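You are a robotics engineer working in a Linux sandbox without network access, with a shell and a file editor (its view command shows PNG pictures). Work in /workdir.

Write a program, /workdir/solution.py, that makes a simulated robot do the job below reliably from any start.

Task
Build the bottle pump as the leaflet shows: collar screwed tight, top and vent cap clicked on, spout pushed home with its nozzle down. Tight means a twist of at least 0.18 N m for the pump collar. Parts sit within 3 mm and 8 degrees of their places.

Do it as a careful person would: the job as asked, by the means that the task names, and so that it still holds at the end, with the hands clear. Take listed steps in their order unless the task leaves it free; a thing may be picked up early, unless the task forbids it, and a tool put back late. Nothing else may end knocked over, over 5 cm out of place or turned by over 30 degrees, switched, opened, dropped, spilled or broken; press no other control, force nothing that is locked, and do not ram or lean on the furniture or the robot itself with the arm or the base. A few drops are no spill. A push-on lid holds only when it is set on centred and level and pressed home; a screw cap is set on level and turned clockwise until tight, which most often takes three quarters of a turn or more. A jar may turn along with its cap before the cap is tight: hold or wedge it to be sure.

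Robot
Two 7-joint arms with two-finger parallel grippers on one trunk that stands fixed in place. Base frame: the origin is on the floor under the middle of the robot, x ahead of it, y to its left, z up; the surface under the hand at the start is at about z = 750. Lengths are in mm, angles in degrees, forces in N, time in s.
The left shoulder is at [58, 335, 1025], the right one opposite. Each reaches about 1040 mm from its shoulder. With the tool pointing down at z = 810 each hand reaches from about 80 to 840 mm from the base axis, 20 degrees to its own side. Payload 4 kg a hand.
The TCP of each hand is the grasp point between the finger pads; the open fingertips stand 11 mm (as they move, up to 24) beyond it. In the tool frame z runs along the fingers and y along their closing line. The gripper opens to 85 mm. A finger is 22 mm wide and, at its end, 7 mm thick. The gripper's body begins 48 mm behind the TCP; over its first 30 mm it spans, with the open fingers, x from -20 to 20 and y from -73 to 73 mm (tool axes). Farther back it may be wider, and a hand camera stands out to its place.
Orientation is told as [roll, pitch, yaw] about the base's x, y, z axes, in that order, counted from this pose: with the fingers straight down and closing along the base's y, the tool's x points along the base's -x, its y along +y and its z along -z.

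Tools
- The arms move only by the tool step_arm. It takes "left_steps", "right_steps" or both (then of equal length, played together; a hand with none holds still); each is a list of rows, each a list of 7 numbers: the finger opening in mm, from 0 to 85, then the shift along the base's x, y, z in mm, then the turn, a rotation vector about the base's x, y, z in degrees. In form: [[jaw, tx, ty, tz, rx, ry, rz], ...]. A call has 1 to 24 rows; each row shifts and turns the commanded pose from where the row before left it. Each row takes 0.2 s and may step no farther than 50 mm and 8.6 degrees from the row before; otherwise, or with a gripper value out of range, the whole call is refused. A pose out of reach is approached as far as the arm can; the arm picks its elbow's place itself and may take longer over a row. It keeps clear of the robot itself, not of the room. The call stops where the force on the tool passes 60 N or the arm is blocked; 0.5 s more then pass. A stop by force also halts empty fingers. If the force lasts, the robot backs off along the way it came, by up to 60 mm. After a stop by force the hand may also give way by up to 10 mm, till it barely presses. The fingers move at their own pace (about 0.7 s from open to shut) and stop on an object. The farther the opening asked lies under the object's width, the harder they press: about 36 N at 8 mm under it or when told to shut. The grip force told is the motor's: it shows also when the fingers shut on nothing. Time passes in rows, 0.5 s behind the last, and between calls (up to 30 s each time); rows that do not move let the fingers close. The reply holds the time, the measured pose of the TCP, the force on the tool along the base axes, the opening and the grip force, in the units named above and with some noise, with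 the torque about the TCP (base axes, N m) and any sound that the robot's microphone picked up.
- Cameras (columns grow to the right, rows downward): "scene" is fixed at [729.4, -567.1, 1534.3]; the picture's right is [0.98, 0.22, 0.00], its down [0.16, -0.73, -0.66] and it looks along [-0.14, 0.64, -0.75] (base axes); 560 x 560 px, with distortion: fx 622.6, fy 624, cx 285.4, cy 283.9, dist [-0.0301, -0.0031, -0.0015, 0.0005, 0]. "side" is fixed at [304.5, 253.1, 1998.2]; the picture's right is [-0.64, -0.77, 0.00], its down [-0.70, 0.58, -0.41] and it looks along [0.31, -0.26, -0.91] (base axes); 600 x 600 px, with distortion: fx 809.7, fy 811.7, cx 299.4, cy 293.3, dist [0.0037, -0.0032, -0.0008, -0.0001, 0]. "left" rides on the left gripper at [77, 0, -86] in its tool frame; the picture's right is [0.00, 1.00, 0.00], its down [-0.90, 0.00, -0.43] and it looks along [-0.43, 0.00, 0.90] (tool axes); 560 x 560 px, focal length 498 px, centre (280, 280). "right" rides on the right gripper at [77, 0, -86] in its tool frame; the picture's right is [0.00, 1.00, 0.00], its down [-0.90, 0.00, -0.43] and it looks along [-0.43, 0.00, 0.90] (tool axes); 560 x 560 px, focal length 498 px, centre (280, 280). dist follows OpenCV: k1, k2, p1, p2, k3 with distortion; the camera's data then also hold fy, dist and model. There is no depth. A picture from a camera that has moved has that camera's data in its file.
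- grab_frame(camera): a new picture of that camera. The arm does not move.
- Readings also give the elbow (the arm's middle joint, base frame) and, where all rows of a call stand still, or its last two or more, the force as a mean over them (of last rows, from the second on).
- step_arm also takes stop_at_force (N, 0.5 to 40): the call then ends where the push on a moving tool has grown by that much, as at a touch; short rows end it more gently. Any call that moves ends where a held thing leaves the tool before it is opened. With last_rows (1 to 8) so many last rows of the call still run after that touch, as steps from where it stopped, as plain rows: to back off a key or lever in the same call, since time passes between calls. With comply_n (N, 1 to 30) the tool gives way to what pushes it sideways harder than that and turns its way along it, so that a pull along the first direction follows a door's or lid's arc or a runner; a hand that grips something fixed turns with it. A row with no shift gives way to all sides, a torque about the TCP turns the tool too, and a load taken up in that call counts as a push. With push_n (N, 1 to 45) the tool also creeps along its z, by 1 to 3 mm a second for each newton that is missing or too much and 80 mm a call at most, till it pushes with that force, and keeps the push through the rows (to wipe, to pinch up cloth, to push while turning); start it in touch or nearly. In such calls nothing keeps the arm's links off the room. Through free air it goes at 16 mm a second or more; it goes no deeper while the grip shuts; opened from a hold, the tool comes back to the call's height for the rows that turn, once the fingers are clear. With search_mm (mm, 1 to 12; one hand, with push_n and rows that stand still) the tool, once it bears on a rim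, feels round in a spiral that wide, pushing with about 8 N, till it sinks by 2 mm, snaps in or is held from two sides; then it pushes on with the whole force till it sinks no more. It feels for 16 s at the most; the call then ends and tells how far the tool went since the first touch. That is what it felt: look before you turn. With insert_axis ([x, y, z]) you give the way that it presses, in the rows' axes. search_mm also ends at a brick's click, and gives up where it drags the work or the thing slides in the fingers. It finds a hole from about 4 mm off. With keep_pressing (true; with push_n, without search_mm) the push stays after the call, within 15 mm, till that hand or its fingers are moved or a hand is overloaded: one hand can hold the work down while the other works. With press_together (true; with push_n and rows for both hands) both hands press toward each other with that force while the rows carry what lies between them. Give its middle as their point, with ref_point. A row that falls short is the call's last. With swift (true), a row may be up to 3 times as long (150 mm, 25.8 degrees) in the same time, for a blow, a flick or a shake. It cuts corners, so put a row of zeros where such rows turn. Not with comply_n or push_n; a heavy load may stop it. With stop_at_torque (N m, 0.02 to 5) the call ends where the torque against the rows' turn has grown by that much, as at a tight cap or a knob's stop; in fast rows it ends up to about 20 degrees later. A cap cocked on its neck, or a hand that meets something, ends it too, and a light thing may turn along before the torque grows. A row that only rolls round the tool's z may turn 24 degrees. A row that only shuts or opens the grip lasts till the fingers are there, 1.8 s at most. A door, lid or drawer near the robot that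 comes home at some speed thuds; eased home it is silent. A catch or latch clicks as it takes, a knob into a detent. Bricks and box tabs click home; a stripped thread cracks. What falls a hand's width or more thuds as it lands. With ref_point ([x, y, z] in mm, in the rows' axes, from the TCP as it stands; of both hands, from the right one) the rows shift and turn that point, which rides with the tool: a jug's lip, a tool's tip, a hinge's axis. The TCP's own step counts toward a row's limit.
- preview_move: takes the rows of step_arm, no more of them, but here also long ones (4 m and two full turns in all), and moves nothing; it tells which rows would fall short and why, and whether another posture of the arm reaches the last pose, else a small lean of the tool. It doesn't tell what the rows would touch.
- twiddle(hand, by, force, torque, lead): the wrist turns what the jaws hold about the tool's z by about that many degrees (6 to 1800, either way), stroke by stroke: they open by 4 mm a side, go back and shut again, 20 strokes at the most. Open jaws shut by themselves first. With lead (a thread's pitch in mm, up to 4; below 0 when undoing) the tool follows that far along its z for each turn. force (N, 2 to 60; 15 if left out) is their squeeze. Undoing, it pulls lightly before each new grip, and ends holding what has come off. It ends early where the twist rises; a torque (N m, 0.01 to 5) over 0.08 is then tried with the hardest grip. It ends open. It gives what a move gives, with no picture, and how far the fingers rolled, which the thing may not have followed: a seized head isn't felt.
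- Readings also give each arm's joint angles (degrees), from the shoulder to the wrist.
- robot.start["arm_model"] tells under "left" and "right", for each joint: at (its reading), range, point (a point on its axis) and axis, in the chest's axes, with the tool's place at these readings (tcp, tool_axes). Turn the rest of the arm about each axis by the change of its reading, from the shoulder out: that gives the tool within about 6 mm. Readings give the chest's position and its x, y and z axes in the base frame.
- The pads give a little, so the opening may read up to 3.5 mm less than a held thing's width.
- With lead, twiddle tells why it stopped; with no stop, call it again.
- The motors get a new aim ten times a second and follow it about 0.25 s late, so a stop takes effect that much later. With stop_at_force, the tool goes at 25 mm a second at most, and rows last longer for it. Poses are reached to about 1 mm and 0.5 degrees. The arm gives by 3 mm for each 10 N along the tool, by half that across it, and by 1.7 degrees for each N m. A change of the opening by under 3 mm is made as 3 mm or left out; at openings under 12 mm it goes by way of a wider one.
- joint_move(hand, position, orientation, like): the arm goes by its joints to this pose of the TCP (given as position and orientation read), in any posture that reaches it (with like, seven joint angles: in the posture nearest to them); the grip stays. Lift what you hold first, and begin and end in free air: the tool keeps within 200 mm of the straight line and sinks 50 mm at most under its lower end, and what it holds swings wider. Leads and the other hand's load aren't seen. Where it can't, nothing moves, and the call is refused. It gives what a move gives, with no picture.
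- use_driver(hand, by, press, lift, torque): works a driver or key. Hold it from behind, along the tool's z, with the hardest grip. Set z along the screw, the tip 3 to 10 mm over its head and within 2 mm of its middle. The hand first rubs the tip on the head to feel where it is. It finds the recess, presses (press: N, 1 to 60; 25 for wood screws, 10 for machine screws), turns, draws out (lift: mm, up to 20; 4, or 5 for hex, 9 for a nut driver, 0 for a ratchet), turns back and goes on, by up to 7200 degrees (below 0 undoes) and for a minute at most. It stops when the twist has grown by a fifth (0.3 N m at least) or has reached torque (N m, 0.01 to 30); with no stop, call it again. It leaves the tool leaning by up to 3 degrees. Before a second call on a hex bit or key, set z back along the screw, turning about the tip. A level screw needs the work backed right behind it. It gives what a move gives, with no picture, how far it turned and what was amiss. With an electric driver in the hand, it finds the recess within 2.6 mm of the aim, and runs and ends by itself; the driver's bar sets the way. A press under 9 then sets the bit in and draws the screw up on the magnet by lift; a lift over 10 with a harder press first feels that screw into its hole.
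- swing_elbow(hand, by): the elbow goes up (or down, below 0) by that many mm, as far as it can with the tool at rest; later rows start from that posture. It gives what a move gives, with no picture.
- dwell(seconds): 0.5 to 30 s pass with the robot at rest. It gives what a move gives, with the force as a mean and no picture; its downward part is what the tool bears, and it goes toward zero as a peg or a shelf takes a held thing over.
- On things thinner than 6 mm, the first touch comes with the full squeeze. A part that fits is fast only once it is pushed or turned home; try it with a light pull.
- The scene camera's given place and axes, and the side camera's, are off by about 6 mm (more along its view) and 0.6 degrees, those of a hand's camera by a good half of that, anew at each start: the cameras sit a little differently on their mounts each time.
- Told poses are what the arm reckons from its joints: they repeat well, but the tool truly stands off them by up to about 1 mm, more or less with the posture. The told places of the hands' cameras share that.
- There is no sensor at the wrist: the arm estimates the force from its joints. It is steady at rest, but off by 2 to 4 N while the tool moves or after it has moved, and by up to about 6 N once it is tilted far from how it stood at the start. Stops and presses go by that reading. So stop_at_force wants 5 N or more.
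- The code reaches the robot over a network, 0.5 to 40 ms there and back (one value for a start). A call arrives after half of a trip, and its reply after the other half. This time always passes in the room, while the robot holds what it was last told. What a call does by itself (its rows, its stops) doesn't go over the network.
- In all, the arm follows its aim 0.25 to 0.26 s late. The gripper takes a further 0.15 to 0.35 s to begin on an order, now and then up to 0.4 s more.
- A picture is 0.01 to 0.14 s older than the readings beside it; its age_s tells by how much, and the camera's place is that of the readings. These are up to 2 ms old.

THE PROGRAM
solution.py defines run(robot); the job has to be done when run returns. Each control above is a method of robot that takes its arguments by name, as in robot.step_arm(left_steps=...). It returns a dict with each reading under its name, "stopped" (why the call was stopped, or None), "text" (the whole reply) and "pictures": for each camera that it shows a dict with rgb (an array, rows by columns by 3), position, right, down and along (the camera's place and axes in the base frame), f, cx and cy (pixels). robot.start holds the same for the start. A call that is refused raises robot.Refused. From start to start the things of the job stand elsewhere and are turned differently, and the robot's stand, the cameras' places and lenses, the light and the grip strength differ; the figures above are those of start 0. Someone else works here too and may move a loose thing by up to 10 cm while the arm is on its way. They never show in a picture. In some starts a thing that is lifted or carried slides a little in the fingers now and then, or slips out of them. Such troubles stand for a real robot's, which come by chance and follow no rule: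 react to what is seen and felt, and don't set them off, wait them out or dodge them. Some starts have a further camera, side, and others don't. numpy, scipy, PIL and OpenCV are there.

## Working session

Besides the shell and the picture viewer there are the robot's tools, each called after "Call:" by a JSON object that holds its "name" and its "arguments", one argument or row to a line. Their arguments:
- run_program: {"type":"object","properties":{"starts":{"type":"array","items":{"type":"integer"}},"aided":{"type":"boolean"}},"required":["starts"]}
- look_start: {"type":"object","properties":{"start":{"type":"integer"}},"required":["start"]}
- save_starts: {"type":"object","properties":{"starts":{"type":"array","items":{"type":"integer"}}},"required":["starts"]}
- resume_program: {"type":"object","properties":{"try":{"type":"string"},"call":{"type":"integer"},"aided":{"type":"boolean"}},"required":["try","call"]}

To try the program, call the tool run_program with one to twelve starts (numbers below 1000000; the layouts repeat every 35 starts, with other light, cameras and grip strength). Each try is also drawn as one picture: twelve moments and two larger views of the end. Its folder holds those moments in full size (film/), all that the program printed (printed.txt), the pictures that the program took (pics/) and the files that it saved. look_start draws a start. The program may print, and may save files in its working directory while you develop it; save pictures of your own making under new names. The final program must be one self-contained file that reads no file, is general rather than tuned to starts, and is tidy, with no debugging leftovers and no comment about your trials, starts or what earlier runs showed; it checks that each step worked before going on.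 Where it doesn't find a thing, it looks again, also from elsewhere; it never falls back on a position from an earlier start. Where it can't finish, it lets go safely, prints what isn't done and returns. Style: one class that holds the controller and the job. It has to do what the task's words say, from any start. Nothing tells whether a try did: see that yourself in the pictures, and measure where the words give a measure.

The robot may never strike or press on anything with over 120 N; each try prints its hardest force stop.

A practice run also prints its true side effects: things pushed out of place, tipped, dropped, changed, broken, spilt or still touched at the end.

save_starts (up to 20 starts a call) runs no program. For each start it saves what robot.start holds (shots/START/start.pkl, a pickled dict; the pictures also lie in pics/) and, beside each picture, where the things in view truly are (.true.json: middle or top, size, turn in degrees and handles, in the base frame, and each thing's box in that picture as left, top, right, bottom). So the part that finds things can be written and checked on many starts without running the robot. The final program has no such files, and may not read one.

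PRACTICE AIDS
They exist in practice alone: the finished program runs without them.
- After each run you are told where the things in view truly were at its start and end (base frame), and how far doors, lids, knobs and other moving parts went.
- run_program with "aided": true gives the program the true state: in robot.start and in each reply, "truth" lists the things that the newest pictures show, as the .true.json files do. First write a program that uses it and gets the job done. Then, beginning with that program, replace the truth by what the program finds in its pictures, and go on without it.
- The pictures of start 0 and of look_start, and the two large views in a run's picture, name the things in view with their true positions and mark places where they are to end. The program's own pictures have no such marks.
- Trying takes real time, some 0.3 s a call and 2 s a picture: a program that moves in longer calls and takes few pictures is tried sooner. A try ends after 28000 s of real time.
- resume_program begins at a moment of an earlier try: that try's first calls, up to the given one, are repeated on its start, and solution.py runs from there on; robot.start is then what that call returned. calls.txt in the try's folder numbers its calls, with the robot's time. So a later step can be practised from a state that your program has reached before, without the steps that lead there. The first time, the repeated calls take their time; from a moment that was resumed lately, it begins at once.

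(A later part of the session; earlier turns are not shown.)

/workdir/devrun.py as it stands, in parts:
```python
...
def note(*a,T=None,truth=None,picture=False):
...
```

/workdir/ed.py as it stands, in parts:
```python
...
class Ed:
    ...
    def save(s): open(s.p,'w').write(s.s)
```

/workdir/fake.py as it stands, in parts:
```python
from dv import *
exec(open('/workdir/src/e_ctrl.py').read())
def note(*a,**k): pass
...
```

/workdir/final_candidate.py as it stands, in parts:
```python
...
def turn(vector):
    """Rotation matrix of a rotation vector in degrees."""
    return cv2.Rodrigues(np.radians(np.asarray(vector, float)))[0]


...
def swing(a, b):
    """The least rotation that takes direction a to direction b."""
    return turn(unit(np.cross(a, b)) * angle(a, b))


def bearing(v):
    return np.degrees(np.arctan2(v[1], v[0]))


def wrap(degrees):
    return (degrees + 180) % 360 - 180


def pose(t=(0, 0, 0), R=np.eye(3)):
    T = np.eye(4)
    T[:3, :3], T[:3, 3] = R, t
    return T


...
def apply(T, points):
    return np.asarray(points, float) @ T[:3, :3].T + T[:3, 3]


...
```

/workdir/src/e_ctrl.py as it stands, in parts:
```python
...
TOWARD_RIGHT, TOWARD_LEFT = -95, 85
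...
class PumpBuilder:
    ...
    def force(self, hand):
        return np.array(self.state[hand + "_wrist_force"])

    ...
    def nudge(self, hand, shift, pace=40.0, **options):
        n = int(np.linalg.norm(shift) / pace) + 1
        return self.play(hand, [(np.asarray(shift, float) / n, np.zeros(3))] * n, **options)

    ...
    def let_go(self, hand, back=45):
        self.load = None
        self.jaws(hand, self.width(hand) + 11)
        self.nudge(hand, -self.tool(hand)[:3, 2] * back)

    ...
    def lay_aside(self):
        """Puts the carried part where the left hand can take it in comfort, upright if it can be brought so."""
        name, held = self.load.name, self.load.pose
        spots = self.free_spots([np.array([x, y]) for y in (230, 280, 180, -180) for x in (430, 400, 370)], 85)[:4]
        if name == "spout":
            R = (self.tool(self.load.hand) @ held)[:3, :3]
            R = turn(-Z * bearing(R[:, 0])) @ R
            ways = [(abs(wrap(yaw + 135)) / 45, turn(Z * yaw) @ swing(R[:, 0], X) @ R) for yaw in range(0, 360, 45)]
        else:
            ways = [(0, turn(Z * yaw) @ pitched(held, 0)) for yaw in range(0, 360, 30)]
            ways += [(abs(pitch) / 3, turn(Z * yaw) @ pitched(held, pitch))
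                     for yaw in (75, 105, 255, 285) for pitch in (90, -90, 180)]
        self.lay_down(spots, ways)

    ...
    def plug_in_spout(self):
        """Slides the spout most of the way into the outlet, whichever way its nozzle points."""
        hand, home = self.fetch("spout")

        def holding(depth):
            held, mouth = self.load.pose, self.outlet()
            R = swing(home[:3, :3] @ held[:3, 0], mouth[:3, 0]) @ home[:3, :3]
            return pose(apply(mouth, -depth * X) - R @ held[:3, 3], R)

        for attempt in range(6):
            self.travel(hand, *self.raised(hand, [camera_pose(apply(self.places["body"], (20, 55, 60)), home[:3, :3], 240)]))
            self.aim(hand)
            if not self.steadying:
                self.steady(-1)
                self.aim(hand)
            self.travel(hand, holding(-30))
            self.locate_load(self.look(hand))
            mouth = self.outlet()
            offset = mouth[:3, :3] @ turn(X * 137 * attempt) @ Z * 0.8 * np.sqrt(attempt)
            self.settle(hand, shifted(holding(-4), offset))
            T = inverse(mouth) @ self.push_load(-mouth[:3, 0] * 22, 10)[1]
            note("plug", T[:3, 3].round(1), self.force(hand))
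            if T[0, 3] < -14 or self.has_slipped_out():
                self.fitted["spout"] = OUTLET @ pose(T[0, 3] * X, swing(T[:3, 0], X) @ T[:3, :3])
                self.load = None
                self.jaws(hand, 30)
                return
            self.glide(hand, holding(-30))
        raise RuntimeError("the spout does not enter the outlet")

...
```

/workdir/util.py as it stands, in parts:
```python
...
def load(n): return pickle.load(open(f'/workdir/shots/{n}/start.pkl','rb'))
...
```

View /workdir/runs/052_start154/film.png

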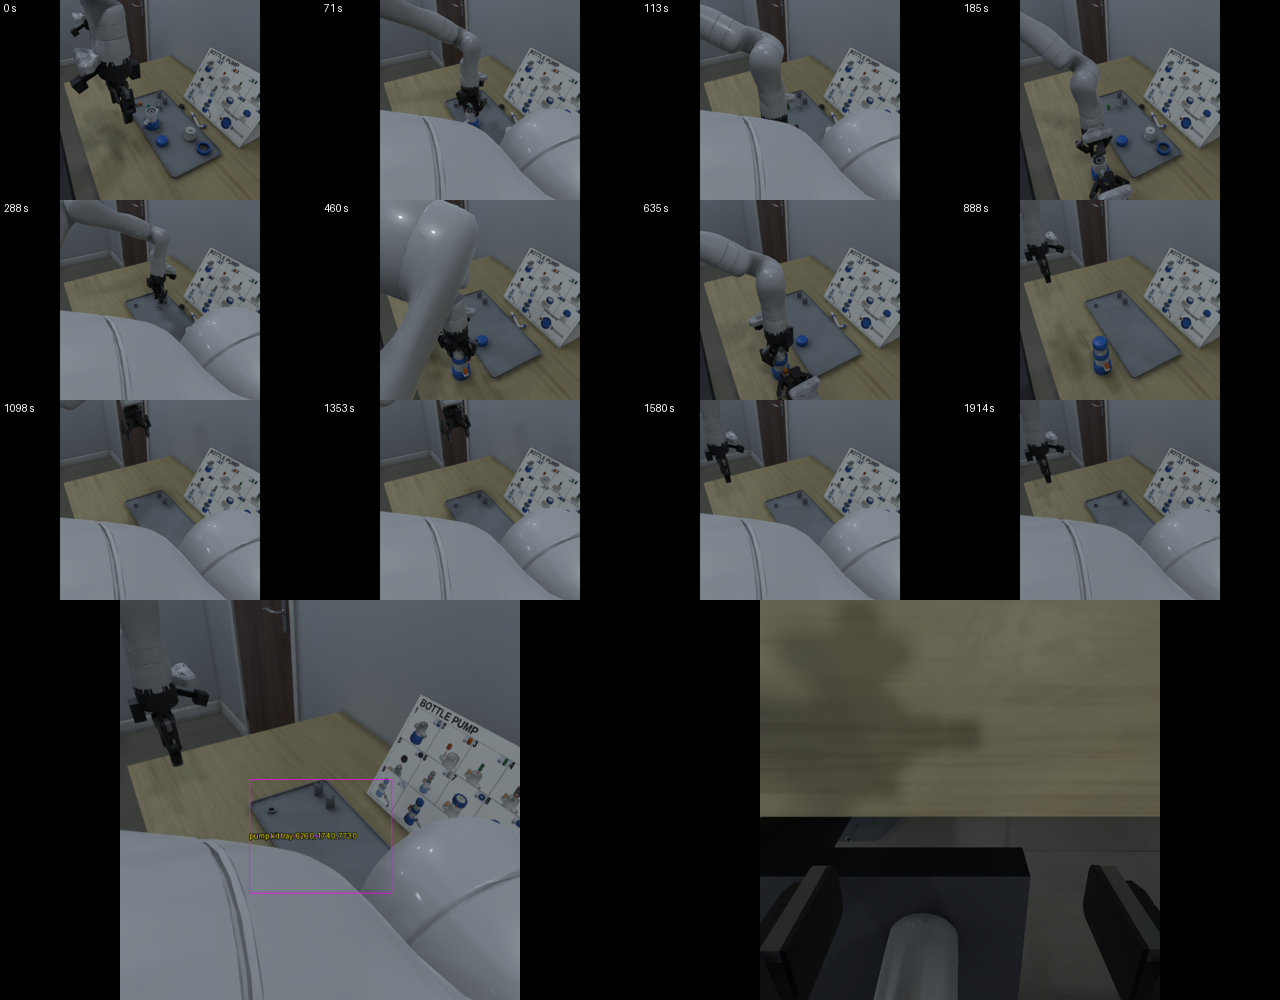

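```bash
cd /workdir && ls runs/052_start154/pics | grep png | tr '\n' ' '; echo; grep -n grab_frame runs/052_start154/calls.txt | cut -d: -f2 | awk '{printf "%s@%s ",$1,$2}'; echo; cat runs/052_start154/pics/$(ls runs/052_start154/pics | grep json | head -5 | tail -1)
```

```text
000_left.png 000_right.png 000_scene.png 000_side.png 013_left.png 017_left.png 021_left.png 026_left.png 030_left.png 037_left.png 041_left.png 063_left.png 067_left.png 072_left.png 077_left.png 081_left.png 086_left.png 094_right.png 098_right.png 1001_left.png 1007_right.png 1011_right.png 1015_right.png 1019_right.png 1023_right.png 1027_right.png 1036_left.png 103_right.png 1040_left.png 1045_left.png 1049_left.png 1053_left.png 1057_left.png 1061_left.png 1065_left.png 1069_left.png 1073_left.png 1077_left.png 107_right.png 1081_left.png 1085_left.png 1089_left.png 1095_right.png 1099_right.png 1103_right.png 1108_right.png 1112_right.png 1116_right.png 1120_right.png 1126_left.png 1130_left.png 1134_left.png 1138_left.png 1142_left.png 1146_left.png 1150_left.png 1154_left.png 1158_left.png 115_left.png 1162_left.png 1166_left.png 1171_left.png 1177_right.png 1181_right.png 1185_right.png 1189_right.png 1193_right.png 1197_right.png 1203_left.png 1207_left.png 120_left.png 1211_left.png 1215_left.png 1219_left.png 1223_left.png 1227_left.png 1231_left.png 1238_right.png 1242_right.png 1246_right.png 1250_right.png 1254_right.png 1258_right.png 1264_left.png 1268_left.png 1272_left.png 1276_left.png 1280_left.png 1284_left.png 1290_right.png 1294_right.png 1298_right.png 1303_right.png 1307_right.png 1311_right.png 1315_right.png 1321_left.png 1325_left.png 1329_left.png 1333_left.png 1337_left.png 1341_left.png 1345_left.png 1349_left.png 134_left.png 1353_left.png 1357_left.png 1361_left.png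 1365_left.png 1371_right.png 1375_right.png 1379_right.png 1384_right.png 1388_right.png 1392_right.png 1398_left.png 1402_left.png 1406_left.png 1410_left.png 1414_left.png 1418_left.png 141_left.png 1422_left.png 1426_left.png 1432_right.png 1436_right.png 1440_right.png 1444_right.png 1448_right.png 1452_right.png 1462_left.png 1466_left.png 1470_left.png 1474_left.png 1478_left.png 1482_left.png 1486_left.png 1490_left.png 1496_right.png 1500_right.png 1504_right.png 1508_right.png 1512_right.png 1516_right.png 155_left.png 165_left.png 169_left.png 189_left.png 193_left.png 199_left.png 203_left.png 218_left.png 232_left.png 243_left.png 248_left.png 252_left.png 265_left.png 279_left.png 285_left.png 289_left.png 306_left.png 320_left.png 325_left.png 329_left.png 346_left.png 360_left.png 367_right.png 371_right.png 385_right.png 398_right.png 404_left.png 410_left.png 505_left.png 514_left.png 518_left.png 530_left.png 543_left.png 547_left.png 551_left.png 556_left.png 562_left.png 566_left.png 586_left.png 590_left.png 605_left.png 610_left.png 614_left.png 618_left.png 622_left.png 626_left.png 630_left.png 634_left.png 640_right.png 644_right.png 649_right.png 653_right.png 657_right.png 661_right.png 667_left.png 671_left.png 675_left.png 679_left.png 683_left.png 688_left.png 692_left.png 696_left.png 702_right.png 706_right.png 710_right.png 714_right.png 718_right.png 722_right.png 732_left.png 736_left.png 740_left.png 744_left.png 748_left.png 752_left.png 756_left.png 760_left.png 766_right.png 770_right.png 774_right.png 779_right.png 783_right.png 787_right.png 793_left.png 797_left.png 801_left.png 805_left.png 809_left.png 813_left.png 817_left.png 821_left.png 826_left.png 830_left.png 834_left.png 838_left.png 842_left.png 846_left.png 850_left.png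 854_left.png 858_left.png 862_left.png 868_right.png 872_right.png 876_right.png 881_right.png 885_right.png 889_right.png 895_left.png 899_left.png 903_left.png 907_left.png 911_left.png 915_left.png 921_right.png 925_right.png 929_right.png 934_right.png 938_right.png 942_right.png 946_right.png 950_right.png 956_left.png 960_left.png 964_left.png 968_left.png 972_left.png 976_left.png 980_left.png 984_left.png 989_left.png 993_left.png 997_left.png 
10@25.1 14@27.4 18@29.6 22@31.9 26@34.2 31@59.6 35@62.5 53@83.7 57@86.8 61@93.6 65@97.9 69@101.9 73@104.6 79@120.4 83@124.7 87@128.8 91@131.4 98@145.6 102@147.7 114@166.4 120@177.1 133@189.0 142@201.6 146@204.9 164@226.8 168@230.1 173@237.4 177@239.5 191@254.5 204@266.0 214@276.1 219@281.5 223@283.7 235@301.6 248@318.8 253@335.9 257@338.0 273@360.8 286@372.9 291@377.1 295@379.9 311@399.0 324@414.5 331@428.7 335@430.9 348@449.2 360@464.0 366@472.9 372@483.9 461@648.9 470@666.2 474@668.4 485@683.4 498@696.9 502@701.0 506@703.4 510@719.6 515@755.6 519@758.2 538@814.2 542@816.4 557@840.6 561@843.1 565@850.4 569@853.2 573@856.1 577@864.2 581@867.0 585@870.1 591@883.5 595@886.4 599@889.2 603@897.3 607@900.2 611@903.0 617@913.9 621@916.1 625@923.5 629@926.3 633@929.2 637@937.2 641@940.1 645@943.1 651@954.9 655@957.7 659@960.7 663@968.8 667@971.6 671@974.5 680@989.7 684@991.9 688@999.3 692@1002.2 696@1005.1 700@1014.6 704@1017.5 708@1020.5 714@1032.3 718@1035.3 722@1038.1 726@1046.0 730@1048.9 734@1051.8 740@1062.4 744@1064.8 748@1072.2 752@1075.1 756@1078.0 760@1085.8 764@1091.3 768@1093.4 772@1098.7 776@1101.6 780@1104.4 784@1112.1 788@1116.1 792@1122.0 796@1124.2 800@1129.3 804@1132.2 808@1135.1 814@1147.9 818@1152.5 822@1154.9 826@1161.3 830@1165.9 834@1168.2 840@1178.8 844@1181.6 848@1184.5 852@1192.3 856@1195.2 860@1199.6 866@1211.2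 870@1214.1 874@1216.9 878@1224.9 882@1227.8 886@1230.7 890@1238.7 894@1242.3 900@1252.8 904@1255.6 908@1258.7 912@1266.6 916@1272.0 920@1274.0 924@1279.2 928@1282.3 932@1285.4 936@1293.5 940@1296.3 944@1299.3 950@1310.9 954@1313.8 958@1316.7 962@1324.8 966@1327.7 970@1330.5 979@1346.2 983@1348.4 987@1353.7 991@1356.6 995@1359.5 999@1367.5 1003@1373.2 1007@1375.3 1011@1381.4 1015@1385.0 1019@1388.0 1023@1397.0 1027@1399.8 1031@1403.4 1037@1416.1 1041@1419.0 1045@1421.9 1049@1429.7 1053@1434.7 1057@1440.8 1061@1442.8 1067@1453.4 1071@1456.3 1075@1459.9 1079@1468.5 1083@1474.1 1087@1476.2 1091@1481.2 1095@1484.2 1099@1487.2 1103@1495.3 1107@1498.1 1111@1501.8 1117@1514.3 1121@1517.2 1125@1520.1 1129@1527.7 1133@1530.7 1137@1533.6 1143@1545.2 1147@1547.3 1151@1553.2 1155@1556.0 1159@1558.9 1163@1567.0 1167@1570.6 1171@1573.4 1177@1585.1 1181@1588.0 1185@1590.8 1189@1600.3 1193@1604.7 1197@1606.8 1203@1617.5 1207@1620.4 1211@1623.4 1215@1633.0 1219@1635.9 1223@1638.8 1229@1650.5 1233@1653.3 1237@1656.2 1241@1663.9 1245@1667.9 1249@1674.4 1253@1676.5 1259@1687.0 1263@1689.9 1267@1694.3 1271@1701.9 1275@1706.3 1279@1708.5 1283@1713.8 1287@1716.7 1291@1719.6 1295@1727.6 1299@1730.7 1303@1733.5 1309@1745.6 1313@1748.5 1317@1751.4 1321@1759.2 1325@1762.0 1329@1764.9 1335@1775.8 1339@1777.9 1343@1783.1 1347@1786.0 1351@1790.4 1355@1798.8 1359@1801.6 1363@1804.5 1369@1816.2 1373@1819.0 1377@1821.9 1381@1830.1 1385@1833.0 1389@1835.8 1398@1851.6 1402@1853.7 1406@1858.9 1410@1861.7 1414@1864.6 1418@1872.5 1422@1875.3 1426@1878.2 1432@1889.5 1436@1892.4 1440@1895.2 1444@1902.7 1448@1905.5 1452@1908.4 
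{"position": [621.1, 418.9, 1199.1], "right": [-0.9989, 0.0012, 0.0461], "down": [0.0013, 1.0, 0.0021], "along": [-0.0461, 0.0022, -0.9989], "f": 498.3, "cx": 280.0, "cy": 280.0, "age_s": 0.018}
```

```bash
cd /workdir && python3 - <<'EOF'
from PIL import Image, ImageDraw
import json
d='runs/052_start154/pics/'
names=['543_left','547_left','551_left','556_left','562_left','566_left','586_left','590_left','605_left']
W=Image.new('RGB',(1500,1500))
for k,n in enumerate(names):
    im=Image.open(d+n+'.png').resize((500,500)); ImageDraw.Draw(im).text((4,4),n,fill='yellow')
    W.paste(im,(500*(k%3),500*(k//3)))
    j=json.load(open(d+n+'.json')); print(n,j['position'],j['along'],j['right'])
W.save('/tmp/m154.png')
EOF
sed -n 495,562p runs/052_start154/calls.txt | tr '\n' ';'
```

```text
543_left [473.9, -48.9, 1035.5] [-0.3223, 0.2889, -0.9015] [-0.6686, -0.7437, 0.0006]
547_left [416.5, 61.1, 1130.2] [0.0034, -0.0017, -1.0] [-1.0, -0.0033, -0.0034]
551_left [415.8, -58.7, 1129.9] [-0.001, -0.0002, -1.0] [-1.0, -0.0025, 0.001]
556_left [429.9, -57.4, 1036.6] [-0.0003, 0.4252, -0.9051] [-1.0, 0.0011, 0.0008]
562_left [736.2, 310.4, 907.2] [-0.0638, -0.6907, -0.7202] [0.9629, -0.2324, 0.1376]
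566_left [787.7, 280.1, 862.6] [-0.0674, -0.69, -0.7207] [0.9632, -0.2334, 0.1334]
586_left [298.8, 266.4, 945.1] [0.3124, 0.312, -0.8973] [-0.7072, 0.707, -0.0003]
590_left [333.6, 232.4, 890.4] [0.3063, 0.3011, -0.903] [-0.702, 0.7122, -0.0007]
605_left [361.4, 121.7, 1131.1] [-0.0011, -0.0025, -1.0] [-1.0, -0.0036, 0.0011]
495 694.9 s preview_move;496 696.1 s step_arm;497 696.9 s step_arm;498 696.9 s grab_frame;499 697.8 s preview_move;500 700.3 s step_arm;501 701.0 s step_arm;502 701.0 s grab_frame;503 701.1 s preview_move;504 702.7 s step_arm;505 703.4 s step_arm;506 703.4 s grab_frame;507 717.5 s preview_move;508 718.9 s step_arm;509 719.6 s step_arm;510 719.6 s grab_frame;511 749.6 s preview_move;512 749.6 s preview_move;513 754.9 s step_arm;514 755.6 s step_arm;515 755.6 s grab_frame;516 756.1 s preview_move;517 757.5 s step_arm;518 758.2 s step_arm;519 758.2 s grab_frame;520 788.2 s preview_move;521 788.2 s preview_move;522 789.3 s step_arm;523 790.6 s step_arm;524 791.7 s step_arm;525 792.6 s step_arm;526 794.2 s preview_move;527 794.2 s preview_move;528 799.5 s step_arm;529 801.2 s step_arm;530 803.2 s step_arm;531 804.3 s step_arm;532 805.2 s step_arm;533 807.3 s preview_move;534 807.3 s preview_move;535 812.6 s step_arm;536 813.5 s step_arm;537 814.2 s step_arm;538 814.2 s grab_frame;539 814.6 s preview_move;540 815.7 s step_arm;541 816.4 s step_arm;542 816.4 s grab_frame;543 820.1 s preview_move;544 820.1 s preview_move;545 821.2 s step_arm;546 822.6 s step_arm;547 823.7 s step_arm;548 824.6 s step_arm;549 824.7 s preview_move;550 824.7 s preview_move;551 830.1 s step_arm;552 832.4 s step_arm;553 832.4 s preview_move;554 838.8 s step_arm;555 839.9 s step_arm;556 840.6 s step_arm;557 840.6 s grab_frame;558 840.7 s preview_move;559 842.4 s step_arm;560 843.1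 s step_arm;561 843.1 s grab_frame;562 845.4 s preview_move;
```

View /tmp/m154.png

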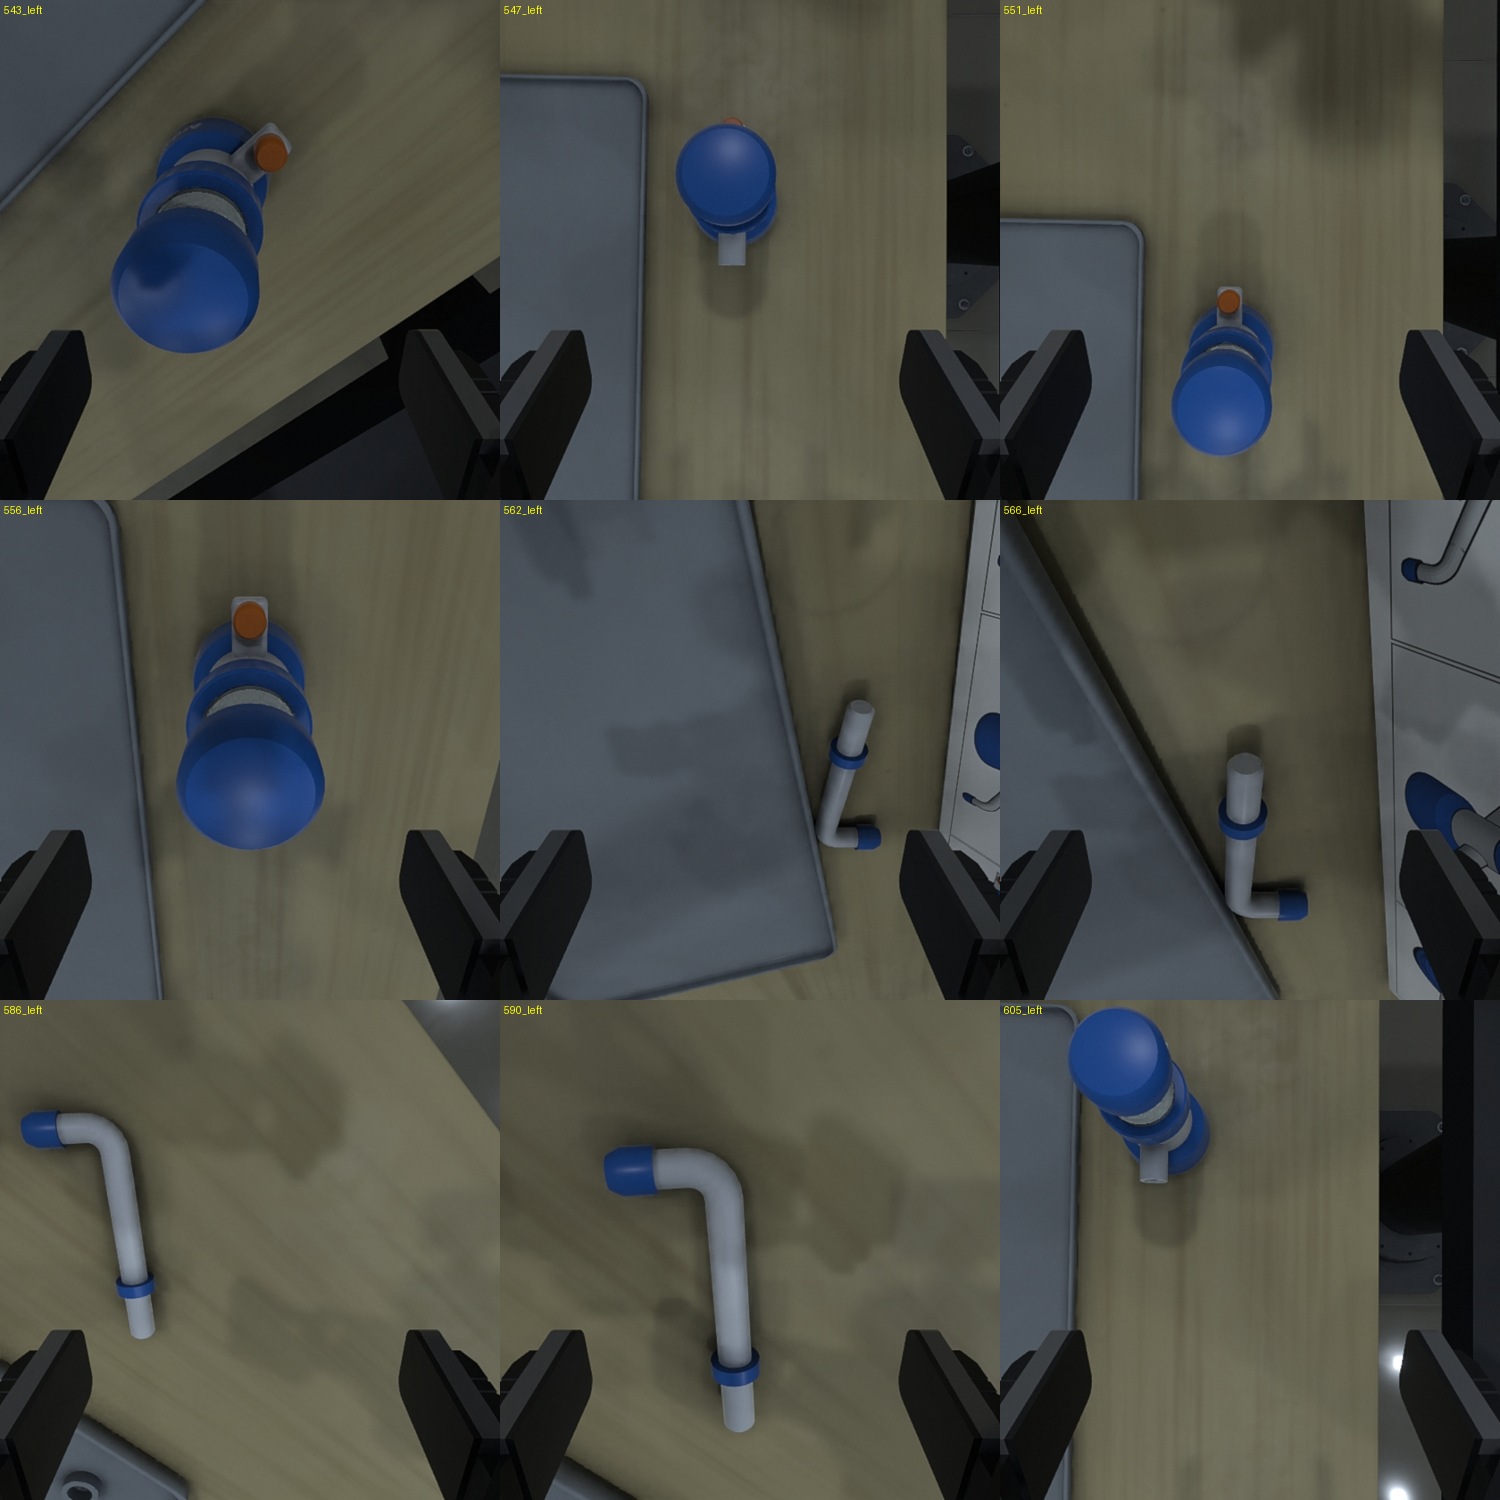

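```bash
cd /workdir && sed -n 483,498p runs/052_start154/calls.txt | tr '\n' ';' && cat > solution.py <<'EOF'
def run(robot):
    s = robot.start
    print({k: v for k, v in s.items() if k.startswith("left_") or k in ("time_s", "stopped", "heard")})
    for cam in ("side", "scene", "left"):
        r = robot.grab_frame(camera=cam)
        print(cam, [(t.get("name"), t.get("middle"), t.get("turn")) for t in r.get("truth", []) if "spout" in str(t.get("name")) or "body" in str(t.get("name"))])
EOF
```

```text
483 682.7 s step_arm;484 683.4 s step_arm;485 683.4 s grab_frame;486 686.2 s step_arm;487 686.9 s step_arm;488 687.6 s step_arm;489 688.3 s step_arm;490 689.0 s step_arm;491 689.7 s step_arm;492 692.5 s step_arm;493 694.0 s step_arm;494 694.9 s step_arm;495 694.9 s preview_move;496 696.1 s step_arm;497 696.9 s step_arm;498 696.9 s grab_frame;
```

Call:
{"name": "resume_program", "arguments": {
  "try": "runs/052_start154",
  "call": 552,
  "aided": true
}}

```text
start 154: the program ran to its end; ended at 832 s after 3 calls; force stops 0; side effects: pump spout on the floor; picture: runs/053_start154/film.png
truly, at the start (base frame, mm): pump body middle [562.0, 203.0, 801.0], turned 29.0 degrees; pump valve middle [601.0, 315.0, 771.0], turned 1.0 degrees; pump spring middle [651.0, 299.0, 775.0], turned 149.0 degrees; spring cap middle [760.0, 244.0, 761.0], turned -44.0 degrees; pump bellows middle [672.0, 52.0, 784.0], turned 77.0 degrees; pump spout middle [774.0, 123.0, 759.0], turned -106.0 degrees; vent cap middle [578.0, 369.0, 764.0], turned 134.0 degrees; pump collar middle [682.0, -32.0, 764.0], turned -91.0 degrees; pump top middle [553.0, 89.0, 767.0], turned -88.0 degrees; pump kit tray middle [626.0, 174.0, 773.0], turned -91.0 degrees
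truly, at the end (base frame, mm): pump body middle [429.0, 19.0, 796.0], turned 90.0 degrees; pump bellows middle [428.0, 21.0, 863.0], turned 63.0 degrees; pump spout middle [198.0, 12.0, 647.0], turned 121.0 degrees; vent cap middle [428.0, -23.0, 817.0], turned -108.0 degrees; pump collar middle [429.0, 21.0, 840.0], turned -91.0 degrees; pump top middle [428.0, 21.0, 896.0], turned -99.0 degrees; pump kit tray middle [626.0, 174.0, 773.0], turned -91.0 degrees
{'stopped': 'stopped in row 10 (left hand): the held thing left the tool; the commanded pose is now the measured one', 'time_s': 832.4, 'left_position': [373.4, 65.9, 960.2], 'left_orientation': [-0.1, 0.0, -90.4], 'left_wrist_force': [-2.1, -1.3, 1.3], 'left_moment': [-0.06, -0.22, 0.07], 'left_gripper_width': 3.1, 'left_gripper_force': 0.1, 'left_joint angles': [75.8, 23.5, 50.1, 101.6, -19.9, 64.2, -108.8], 'left_elbow': [110.0, 165.1, 1409.2], 'heard': 'thud'}
side [('pump body', None, None), ('pump spout', None, None)]
scene [('pump body', None, None), ('pump spout', None, None)]
left [('pump body', None, None), ('pump spout', None, None)]
```

Call:
{"name": "resume_program", "arguments": {
  "try": "runs/052_start154",
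  "call": 494,
  "aided": true
}}

```text
start 154: the program ran to its end; ended at 695 s after 3 calls; force stops 0; side effects: none; picture: runs/054_start154/film.png
truly, at the start (base frame, mm): pump body middle [562.0, 203.0, 801.0], turned 29.0 degrees; pump valve middle [601.0, 315.0, 771.0], turned 1.0 degrees; pump spring middle [651.0, 299.0, 775.0], turned 149.0 degrees; spring cap middle [760.0, 244.0, 761.0], turned -44.0 degrees; pump bellows middle [672.0, 52.0, 784.0], turned 77.0 degrees; pump spout middle [774.0, 123.0, 759.0], turned -106.0 degrees; vent cap middle [578.0, 369.0, 764.0], turned 134.0 degrees; pump collar middle [682.0, -32.0, 764.0], turned -91.0 degrees; pump top middle [553.0, 89.0, 767.0], turned -88.0 degrees; pump kit tray middle [626.0, 174.0, 773.0], turned -91.0 degrees
truly, at the end (base frame, mm): pump body middle [429.0, 19.0, 796.0], turned 90.0 degrees; pump bellows middle [428.0, 21.0, 863.0], turned 63.0 degrees; pump spout middle [774.0, 123.0, 759.0], turned -106.0 degrees; vent cap middle [428.0, -23.0, 817.0], turned -108.0 degrees; pump collar middle [429.0, 21.0, 840.0], turned -91.0 degrees; pump top middle [428.0, 21.0, 896.0], turned -99.0 degrees; pump kit tray middle [626.0, 174.0, 773.0], turned -91.0 degrees
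{'stopped': None, 'time_s': 694.9, 'left_position': [415.4, 2.4, 937.6], 'left_orientation': [-0.5, -0.2, 138.1], 'left_wrist_force': [-0.6, -2.2, -0.8], 'left_moment': [0.17, -0.22, -0.08], 'left_gripper_width': 62.8, 'left_gripper_force': 0.1, 'left_joint angles': [39.3, 29.5, -5.5, 88.0, 3.6, 62.9, -3.8], 'left_elbow': [224.0, 203.1, 1391.2]}
side [('pump body', None, None), ('pump spout', None, None)]
scene [('pump body', None, None), ('pump spout', None, None)]
left [('pump body', None, None), ('pump spout', None, None)]
```

Call:
{"name": "resume_program", "arguments": {
  "try": "runs/052_start154",
  "call": 492,
  "aided": true
}}

```text
start 154: the program ran to its end; ended at 692 s after 3 calls; force stops 0; side effects: pump button is still touched; picture: runs/055_start154/film.png
truly, at the start (base frame, mm): pump body middle [562.0, 203.0, 801.0], turned 29.0 degrees; pump valve middle [601.0, 315.0, 771.0], turned 1.0 degrees; pump spring middle [651.0, 299.0, 775.0], turned 149.0 degrees; spring cap middle [760.0, 244.0, 761.0], turned -44.0 degrees; pump bellows middle [672.0, 52.0, 784.0], turned 77.0 degrees; pump spout middle [774.0, 123.0, 759.0], turned -106.0 degrees; vent cap middle [578.0, 369.0, 764.0], turned 134.0 degrees; pump collar middle [682.0, -32.0, 764.0], turned -91.0 degrees; pump top middle [553.0, 89.0, 767.0], turned -88.0 degrees; pump kit tray middle [626.0, 174.0, 773.0], turned -91.0 degrees
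truly, at the end (base frame, mm): pump body middle [416.0, 2.0, 796.0], turned 89.0 degrees; pump bellows middle [416.0, 3.0, 863.0], turned 62.0 degrees; pump spout middle [774.0, 123.0, 759.0], turned -106.0 degrees; vent cap middle [415.0, -41.0, 817.0], turned -109.0 degrees; pump collar middle [416.0, 3.0, 840.0], turned -93.0 degrees; pump top middle [416.0, 3.0, 896.0], turned -100.0 degrees; pump kit tray middle [626.0, 174.0, 773.0], turned -91.0 degrees
{'stopped': None, 'time_s': 692.5, 'left_position': [416.9, 1.8, 901.6], 'left_orientation': [-0.7, 0.2, 138.1], 'left_wrist_force': [-4.4, 1.0, 16.9], 'left_moment': [0.05, -0.38, 0.18], 'left_gripper_width': 52.0, 'left_gripper_force': 24.3, 'left_joint angles': [39.5, 31.9, -5.1, 91.3, 4.0, 56.8, -4.2], 'left_elbow': [235.0, 193.1, 1382.2], 'heard': 'snap'}
side [('pump body', None, None), ('pump spout', None, None)]
scene [('pump body', None, None), ('pump spout', None, None)]
left [('pump body', None, None), ('pump spout', None, None)]
```

```bash
cd /workdir && cat > solution.py <<'EOF'
import numpy as np
def run(robot):
    def show(tag, r):
        g = robot.grab_frame(camera="side")
        print(tag, r["time_s"], r["left_position"], r["left_gripper_width"], r["left_wrist_force"], r.get("heard"), r.get("stopped"),
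              [t for t in g.get("truth", []) if t.get("name") in ("pump body",)])
    r = robot.step_arm(left_steps=[[63.0, 0, 0, 0, 0, 0, 0]]); show("open", r)
    r = robot.step_arm(left_steps=[[63.0, 0, 0, 22.5, 0, 0, 0]] * 2); show("back", r)
EOF
```

```text
(no output)
```

Call:
{"name": "resume_program", "arguments": {
  "try": "runs/052_start154",
  "call": 492,
  "aided": true
}}

```text
start 154: the program ran to its end; ended at 695 s after 4 calls; force stops 0; side effects: none; picture: runs/056_start154/film.png
truly, at the start (base frame, mm): pump body middle [562.0, 203.0, 801.0], turned 29.0 degrees; pump valve middle [601.0, 315.0, 771.0], turned 1.0 degrees; pump spring middle [651.0, 299.0, 775.0], turned 149.0 degrees; spring cap middle [760.0, 244.0, 761.0], turned -44.0 degrees; pump bellows middle [672.0, 52.0, 784.0], turned 77.0 degrees; pump spout middle [774.0, 123.0, 759.0], turned -106.0 degrees; vent cap middle [578.0, 369.0, 764.0], turned 134.0 degrees; pump collar middle [682.0, -32.0, 764.0], turned -91.0 degrees; pump top middle [553.0, 89.0, 767.0], turned -88.0 degrees; pump kit tray middle [626.0, 174.0, 773.0], turned -91.0 degrees
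truly, at the end (base frame, mm): pump body middle [429.0, 20.0, 796.0], turned 90.0 degrees; pump bellows middle [429.0, 22.0, 863.0], turned 63.0 degrees; pump spout middle [774.0, 123.0, 759.0], turned -106.0 degrees; vent cap middle [429.0, -22.0, 817.0], turned -108.0 degrees; pump collar middle [429.0, 22.0, 840.0], turned -92.0 degrees; pump top middle [429.0, 22.0, 896.0], turned -99.0 degrees; pump kit tray middle [626.0, 174.0, 773.0], turned -91.0 degrees
open 694.0 [417.5, 1.5, 901.1] 62.8 [-1.5, -1.4, -1.7] None None [{'name': 'pump body', 'centre': [422.0, 8.0, 797.0], 'size': [103.0, 72.0, 92.0], 'yaw': 88.0, 'tilt': 2, 'foot_top_z': [749.0, 845.0]}]
back 695.1 [416.5, 2.7, 937.5] 62.8 [-0.7, -2.2, -0.9] None None [{'name': 'pump body', 'centre': [429.0, 20.0, 796.0], 'size': [103.0, 72.0, 92.0], 'yaw': 90.0, 'tilt': 0, 'foot_top_z': [750.0, 842.0]}]
```

```bash
cd /workdir && cat > solution.py <<'EOF'
import numpy as np
def run(robot):
    def show(tag, r):
        g = robot.grab_frame(camera="side")
        print(tag, r["time_s"], r["left_position"], r["left_gripper_width"], r["left_wrist_force"], r["left_moment"], r.get("heard"), r.get("stopped"),
              [(t["centre"], t.get("tilt")) for t in g.get("truth", []) if t.get("name") in ("pump body", "pump top")])
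    r = robot.step_arm(left_steps=[[44.0, 0, 0, 0, 0, 0, 0]]); show("rest", r)
    r = robot.step_arm(left_steps=[[44.0, 0, 0, 4.5, 0, 0, 0]]); show("ease", r)
    r = robot.step_arm(left_steps=[[63.0, 0, 0, 0, 0, 0, 0]]); show("open", r)
    r = robot.step_arm(left_steps=[[63.0, 0, 0, 22.5, 0, 0, 0]] * 2); show("back", r)
EOF
```

```text
(no output)
```

Call:
{"name": "resume_program", "arguments": {
  "try": "runs/052_start154",
  "call": 492,
  "aided": true
}}

```text
start 154: the program ran to its end; ended at 696 s after 8 calls; force stops 0; side effects: none; picture: runs/057_start154/film.png
truly, at the start (base frame, mm): pump body middle [562.0, 203.0, 801.0], turned 29.0 degrees; pump valve middle [601.0, 315.0, 771.0], turned 1.0 degrees; pump spring middle [651.0, 299.0, 775.0], turned 149.0 degrees; spring cap middle [760.0, 244.0, 761.0], turned -44.0 degrees; pump bellows middle [672.0, 52.0, 784.0], turned 77.0 degrees; pump spout middle [774.0, 123.0, 759.0], turned -106.0 degrees; vent cap middle [578.0, 369.0, 764.0], turned 134.0 degrees; pump collar middle [682.0, -32.0, 764.0], turned -91.0 degrees; pump top middle [553.0, 89.0, 767.0], turned -88.0 degrees; pump kit tray middle [626.0, 174.0, 773.0], turned -91.0 degrees
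truly, at the end (base frame, mm): pump body middle [422.0, 12.0, 796.0], turned 90.0 degrees; pump bellows middle [422.0, 14.0, 863.0], turned 63.0 degrees; pump spout middle [774.0, 123.0, 759.0], turned -106.0 degrees; vent cap middle [422.0, -30.0, 817.0], turned -107.0 degrees; pump collar middle [422.0, 14.0, 840.0], turned -91.0 degrees; pump top middle [422.0, 14.0, 896.0], turned -99.0 degrees; pump kit tray middle [626.0, 174.0, 773.0], turned -91.0 degrees
rest 693.2 [417.0, 1.7, 901.4] 52.0 [-4.4, 0.5, 17.6] [0.03, -0.41, 0.12] None None [([416.0, 2.0, 796.0], 0), ([416.0, 3.0, 896.0], 0)]
ease 693.9 [416.8, 1.9, 901.3] 52.0 [-2.0, -0.9, 9.3] [0.02, -0.5, 0.11] None None [([416.0, 2.0, 796.0], 0), ([416.0, 3.0, 896.0], 0)]
open 695.5 [416.7, 2.1, 901.2] 62.8 [-3.2, -1.5, -0.2] [0.17, -0.36, 0.25] None None [([421.0, 8.0, 797.0], 2), ([419.0, 7.0, 897.0], 2)]
back 696.4 [416.2, 2.6, 941.8] 62.8 [-1.3, -2.0, -0.1] [0.14, -0.2, -0.05] None None [([422.0, 12.0, 796.0], 0), ([422.0, 14.0, 896.0], 0)]
```

```bash
cd /workdir && cat > solution.py <<'EOF'
import numpy as np
def run(robot):
    def show(tag, r):
        g = robot.grab_frame(camera="side")
        print(tag, r["time_s"], r["left_position"], r["left_gripper_width"], r["left_wrist_force"], r["left_moment"], r.get("heard"), r.get("stopped"),
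              [(t["centre"], t.get("tilt")) for t in g.get("truth", []) if t.get("name") in ("pump body", "pump top")])
    r = robot.step_arm(left_steps=[[44.0, 0, 0, 4.5, 0, 0, 0]]); show("ease", r)
    r = robot.step_arm(left_steps=[[44.0, 0, 0, 3, 0, 0, 0]]); show("ease", r)
    r = robot.step_arm(left_steps=[[44.0, 0, 0, 1, 0, 0, 0]]); show("ease", r)
    r = robot.step_arm(left_steps=[[63.0, 0, 0, 0, 0, 0, 0]]); show("open", r)
    for _ in range(3):
        r = robot.step_arm(left_steps=[[63.0, 0, 0, 0, 0, 0, 0]]); show("wait", r)
    r = robot.step_arm(left_steps=[[63.0, 0, 0, 22.5, 0, 0, 0]] * 2); show("back", r)
EOF
```

```text
(no output)
```

Call:
{"name": "resume_program", "arguments": {
  "try": "runs/052_start154",
  "call": 492,
  "aided": true
}}

```text
start 154: the program ran to its end; ended at 699 s after 16 calls; force stops 0; side effects: none; picture: runs/058_start154/film.png
truly, at the start (base frame, mm): pump body middle [562.0, 203.0, 801.0], turned 29.0 degrees; pump valve middle [601.0, 315.0, 771.0], turned 1.0 degrees; pump spring middle [651.0, 299.0, 775.0], turned 149.0 degrees; spring cap middle [760.0, 244.0, 761.0], turned -44.0 degrees; pump bellows middle [672.0, 52.0, 784.0], turned 77.0 degrees; pump spout middle [774.0, 123.0, 759.0], turned -106.0 degrees; vent cap middle [578.0, 369.0, 764.0], turned 134.0 degrees; pump collar middle [682.0, -32.0, 764.0], turned -91.0 degrees; pump top middle [553.0, 89.0, 767.0], turned -88.0 degrees; pump kit tray middle [626.0, 174.0, 773.0], turned -91.0 degrees
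truly, at the end (base frame, mm): pump body middle [415.0, 2.0, 796.0], turned 89.0 degrees; pump bellows middle [415.0, 4.0, 863.0], turned 62.0 degrees; pump spout middle [774.0, 123.0, 759.0], turned -106.0 degrees; vent cap middle [414.0, -40.0, 817.0], turned -109.0 degrees; pump collar middle [415.0, 4.0, 840.0], turned -92.0 degrees; pump top middle [415.0, 4.0, 896.0], turned -100.0 degrees; pump kit tray middle [626.0, 174.0, 773.0], turned -91.0 degrees
ease 693.2 [416.8, 2.0, 901.5] 52.0 [-2.4, -0.9, 9.2] [0.04, -0.48, 0.1] None None [([416.0, 2.0, 796.0], 0), ([416.0, 3.0, 896.0], 0)]
ease 693.9 [416.9, 2.0, 901.5] 52.0 [-2.2, -1.3, 4.2] [-0.01, -0.54, 0.11] None None [([416.0, 2.0, 796.0], 0), ([416.0, 3.0, 896.0], 0)]
ease 694.6 [416.6, 2.1, 901.5] 52.0 [-1.8, -1.7, 2.9] [-0.02, -0.56, 0.12] None None [([416.0, 2.0, 796.0], 0), ([416.0, 3.0, 896.0], 0)]
open 695.8 [415.5, 2.6, 900.4] 62.8 [-2.0, -2.2, 0.2] [0.26, -0.34, 0.12] None None [([415.0, 2.0, 796.0], 0), ([415.0, 4.0, 896.0], 0)]
wait 696.5 [415.6, 2.5, 900.7] 62.8 [-2.1, -2.1, 0.2] [0.25, -0.34, 0.12] None None [([415.0, 2.0, 796.0], 0), ([415.0, 4.0, 896.0], 0)]
wait 697.2 [415.6, 2.5, 900.6] 62.8 [-2.1, -2.2, 0.2] [0.26, -0.34, 0.12] None None [([415.0, 2.0, 796.0], 0), ([415.0, 4.0, 896.0], 0)]
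wait 698.0 [415.6, 2.5, 900.6] 62.8 [-2.1, -2.1, 0.1] [0.26, -0.33, 0.12] None None [([415.0, 2.0, 796.0], 0), ([415.0, 4.0, 896.0], 0)]
back 698.9 [416.3, 2.6, 946.2] 62.8 [-2.9, -1.2, -0.7] [0.0, -0.41, -0.14] None None [([415.0, 2.0, 796.0], 0), ([415.0, 4.0, 896.0], 0)]
```

```bash
cd /workdir && python3 - <<'EOF'
p='/workdir/src/e_ctrl.py'; s=open(p).read()
def rep(a,b):
    global s
    assert s.count(a)==1,(a,s.count(a)); s=s.replace(a,b)
rep('''ways = [(abs(wrap(yaw + 135)) / 45, turn(Z * yaw) @ swing(R[:, 0], X) @ R) for yaw in range(0, 360, 45)]''',
    '''ways = [(abs(yaw - TOWARD_LEFT) / 60, turn(Z * yaw) @ swing(R[:, 0], X) @ R) for yaw in range(-135, 91, 45)]''')
rep('''apply(self.places["body"], (20, 55, 60))''','''apply(self.places["body"], (20, -55, 60))''')
open(p,'w').write(s)
EOF
grep -n -A34 'def lower_onto_seat' src/e_ctrl.py; grep -n -B1 -A12 '^WRIST_BEND' src/e_ctrl.py; cat b.sh; cat lg
```

```text
687:    def lower_onto_seat(self, name):
688-        """Aims, and lowers a part till it bears; if it catches on a rim, tries again a little to the side."""
689-        spec = PARTS[name]
690-        hand, goal = self.fetch(name)
691-        rise = self.pump_top() - TABLE - spec.seat[2] + 6
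692-        aside = -unit(goal[:3, 0] * [1, 1, 0]) * (24 + 0.6 * spec.width) - (self.places["body"][:3, :3] @ spec.seat) * [1, 1, 0]
693-        lookout = shifted(goal, aside + Z * (rise + 18))
694-        for attempt in range(6):
695-            self.travel(hand, lookout)
696-            self.aim(hand)
697-            if name == "vent cap" and not self.steadying:
698-                self.steady(1)
699-                self.aim(hand)
700-            offset = turn(Z * 144 * attempt) @ X * 1.3 * (attempt > 0)
701-            self.glide(hand, shifted(self.over_seat(rise + 12), offset), 16)
702-            drop = 12 if name == "vent cap" else rise
703-            self.glide(hand, shifted(self.over_seat(drop), offset), 16)
704-            self.settle(hand, shifted(self.over_seat(drop), offset))
705-            self.heard = ""
706-            borne, T = self.push_load(-Z * (drop + 6 + spec.press / 2), spec.press)
707-            T = inverse(self.places["body"]) @ T
708-            gap = T[2, 3] - spec.seat[2]
709-            note("down", name, "gap %.1f" % gap, self.heard, self.force(hand), truth=name)
710-            if "snap" in self.heard:
711-                self.clicked.add(name)
712-            if name in self.clicked or (borne and gap < spec.slack):
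713-                self.fitted[name] = pose(spec.seat, turn(Z * bearing(T[:3, 0])))
714-                return self.let_go(hand)
715-            self.rest(hand)
716-            self.nudge(hand, Z * (drop - gap), 16)
717-        self.lay_aside()
718-        raise RuntimeError(f"the {name} does not go down onto its seat")
719-
720-    def check_seat(self, name):
721-        """Looks, from two places if need be, whether a part sits level and fully down."""
7-EASY_JOINTS = [0, 15, -10, 110, 5, 55, 0]
8:WRIST_BEND = 5
9-FOUND = 0.12
10-ATTEMPTS = 10
11-
12-
13-class PumpBuilder:
14-    """A step that goes wrong raises RuntimeError; persist() then takes stock and tries it again."""
15-
16-    def __init__(self, robot):
17-        self.robot = robot
18-        self.state = robot.start
19-        self.troubles = (RuntimeError, LookupError, ValueError, robot.Refused)
20-        self.shoulder = {hand: np.array(robot.start["arm_model"][hand]["point"][1]) + robot.start["chest position"]
#!/bin/bash
cd /workdir; cat src/[a-y]_*.py devrun.py "$@" > solution.py; python3 -m py_compile solution.py
#!/bin/bash
# lg run start [from-pattern] : condensed log
f=$(ls -d /workdir/runs/*$1_start$2)/log.txt
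sed -n "/${3:-STEP}/,/${4:-ZZZZ}/p" $f | grep -v -e 'no route' -e 'changed by as much' -e 'heard snap' -e 'torque grew' | sed 's/ \+/ /g; s/\[ /[/g' | cut -c1-150
```

```bash
cd /workdir && python3 - <<'EOF'
p='/workdir/src/e_ctrl.py'; s=open(p).read()
def rep(a,b):
    global s
    assert s.count(a)==1,(a,s.count(a)); s=s.replace(a,b)
rep('''            self.heard = ""
            borne, T''','''            self.heard, idle = "", self.force(hand)[2]
            borne, T''')
rep('''                self.fitted[name] = pose(spec.seat, turn(Z * bearing(T[:3, 0])))
                return self.let_go(hand)
''','''                self.fitted[name], self.load = pose(spec.seat, turn(Z * bearing(T[:3, 0]))), None
                self.nudge(hand, Z * GIVE * max(self.force(hand)[2] - idle - 3, 0))
                note("eased", name, idle, self.force(hand), truth="body")
                return self.let_go(hand)
''')
rep('''"""Aims, and lowers a part till it bears; if it catches on a rim, tries again a little to the side."""''',
    '''"""Aims, lowers a part till it bears, eases off and lets go; if it catches on a rim, tries again a little aside."""''')
rep('''WRIST_BEND = 5
''','''WRIST_BEND = 5
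GIVE = 0.5  # mm per N of a press along the tool
''')
open(p,'w').write(s)
EOF
./b.sh && tail -30 devrun.py | head -5
```

```text
    def __init__(s,robot):
        super().__init__(robot); s.tr={k['name']:k for k in robot.start.get('truth') or []}; s.ncall=0; s.npic=0; s.held=set(); s.drops=None
    def call(s,control,**a):
        r=super().call(control,**a); s.ncall+=1
        if s.load: s.held.add(TN(s.load.name))
```

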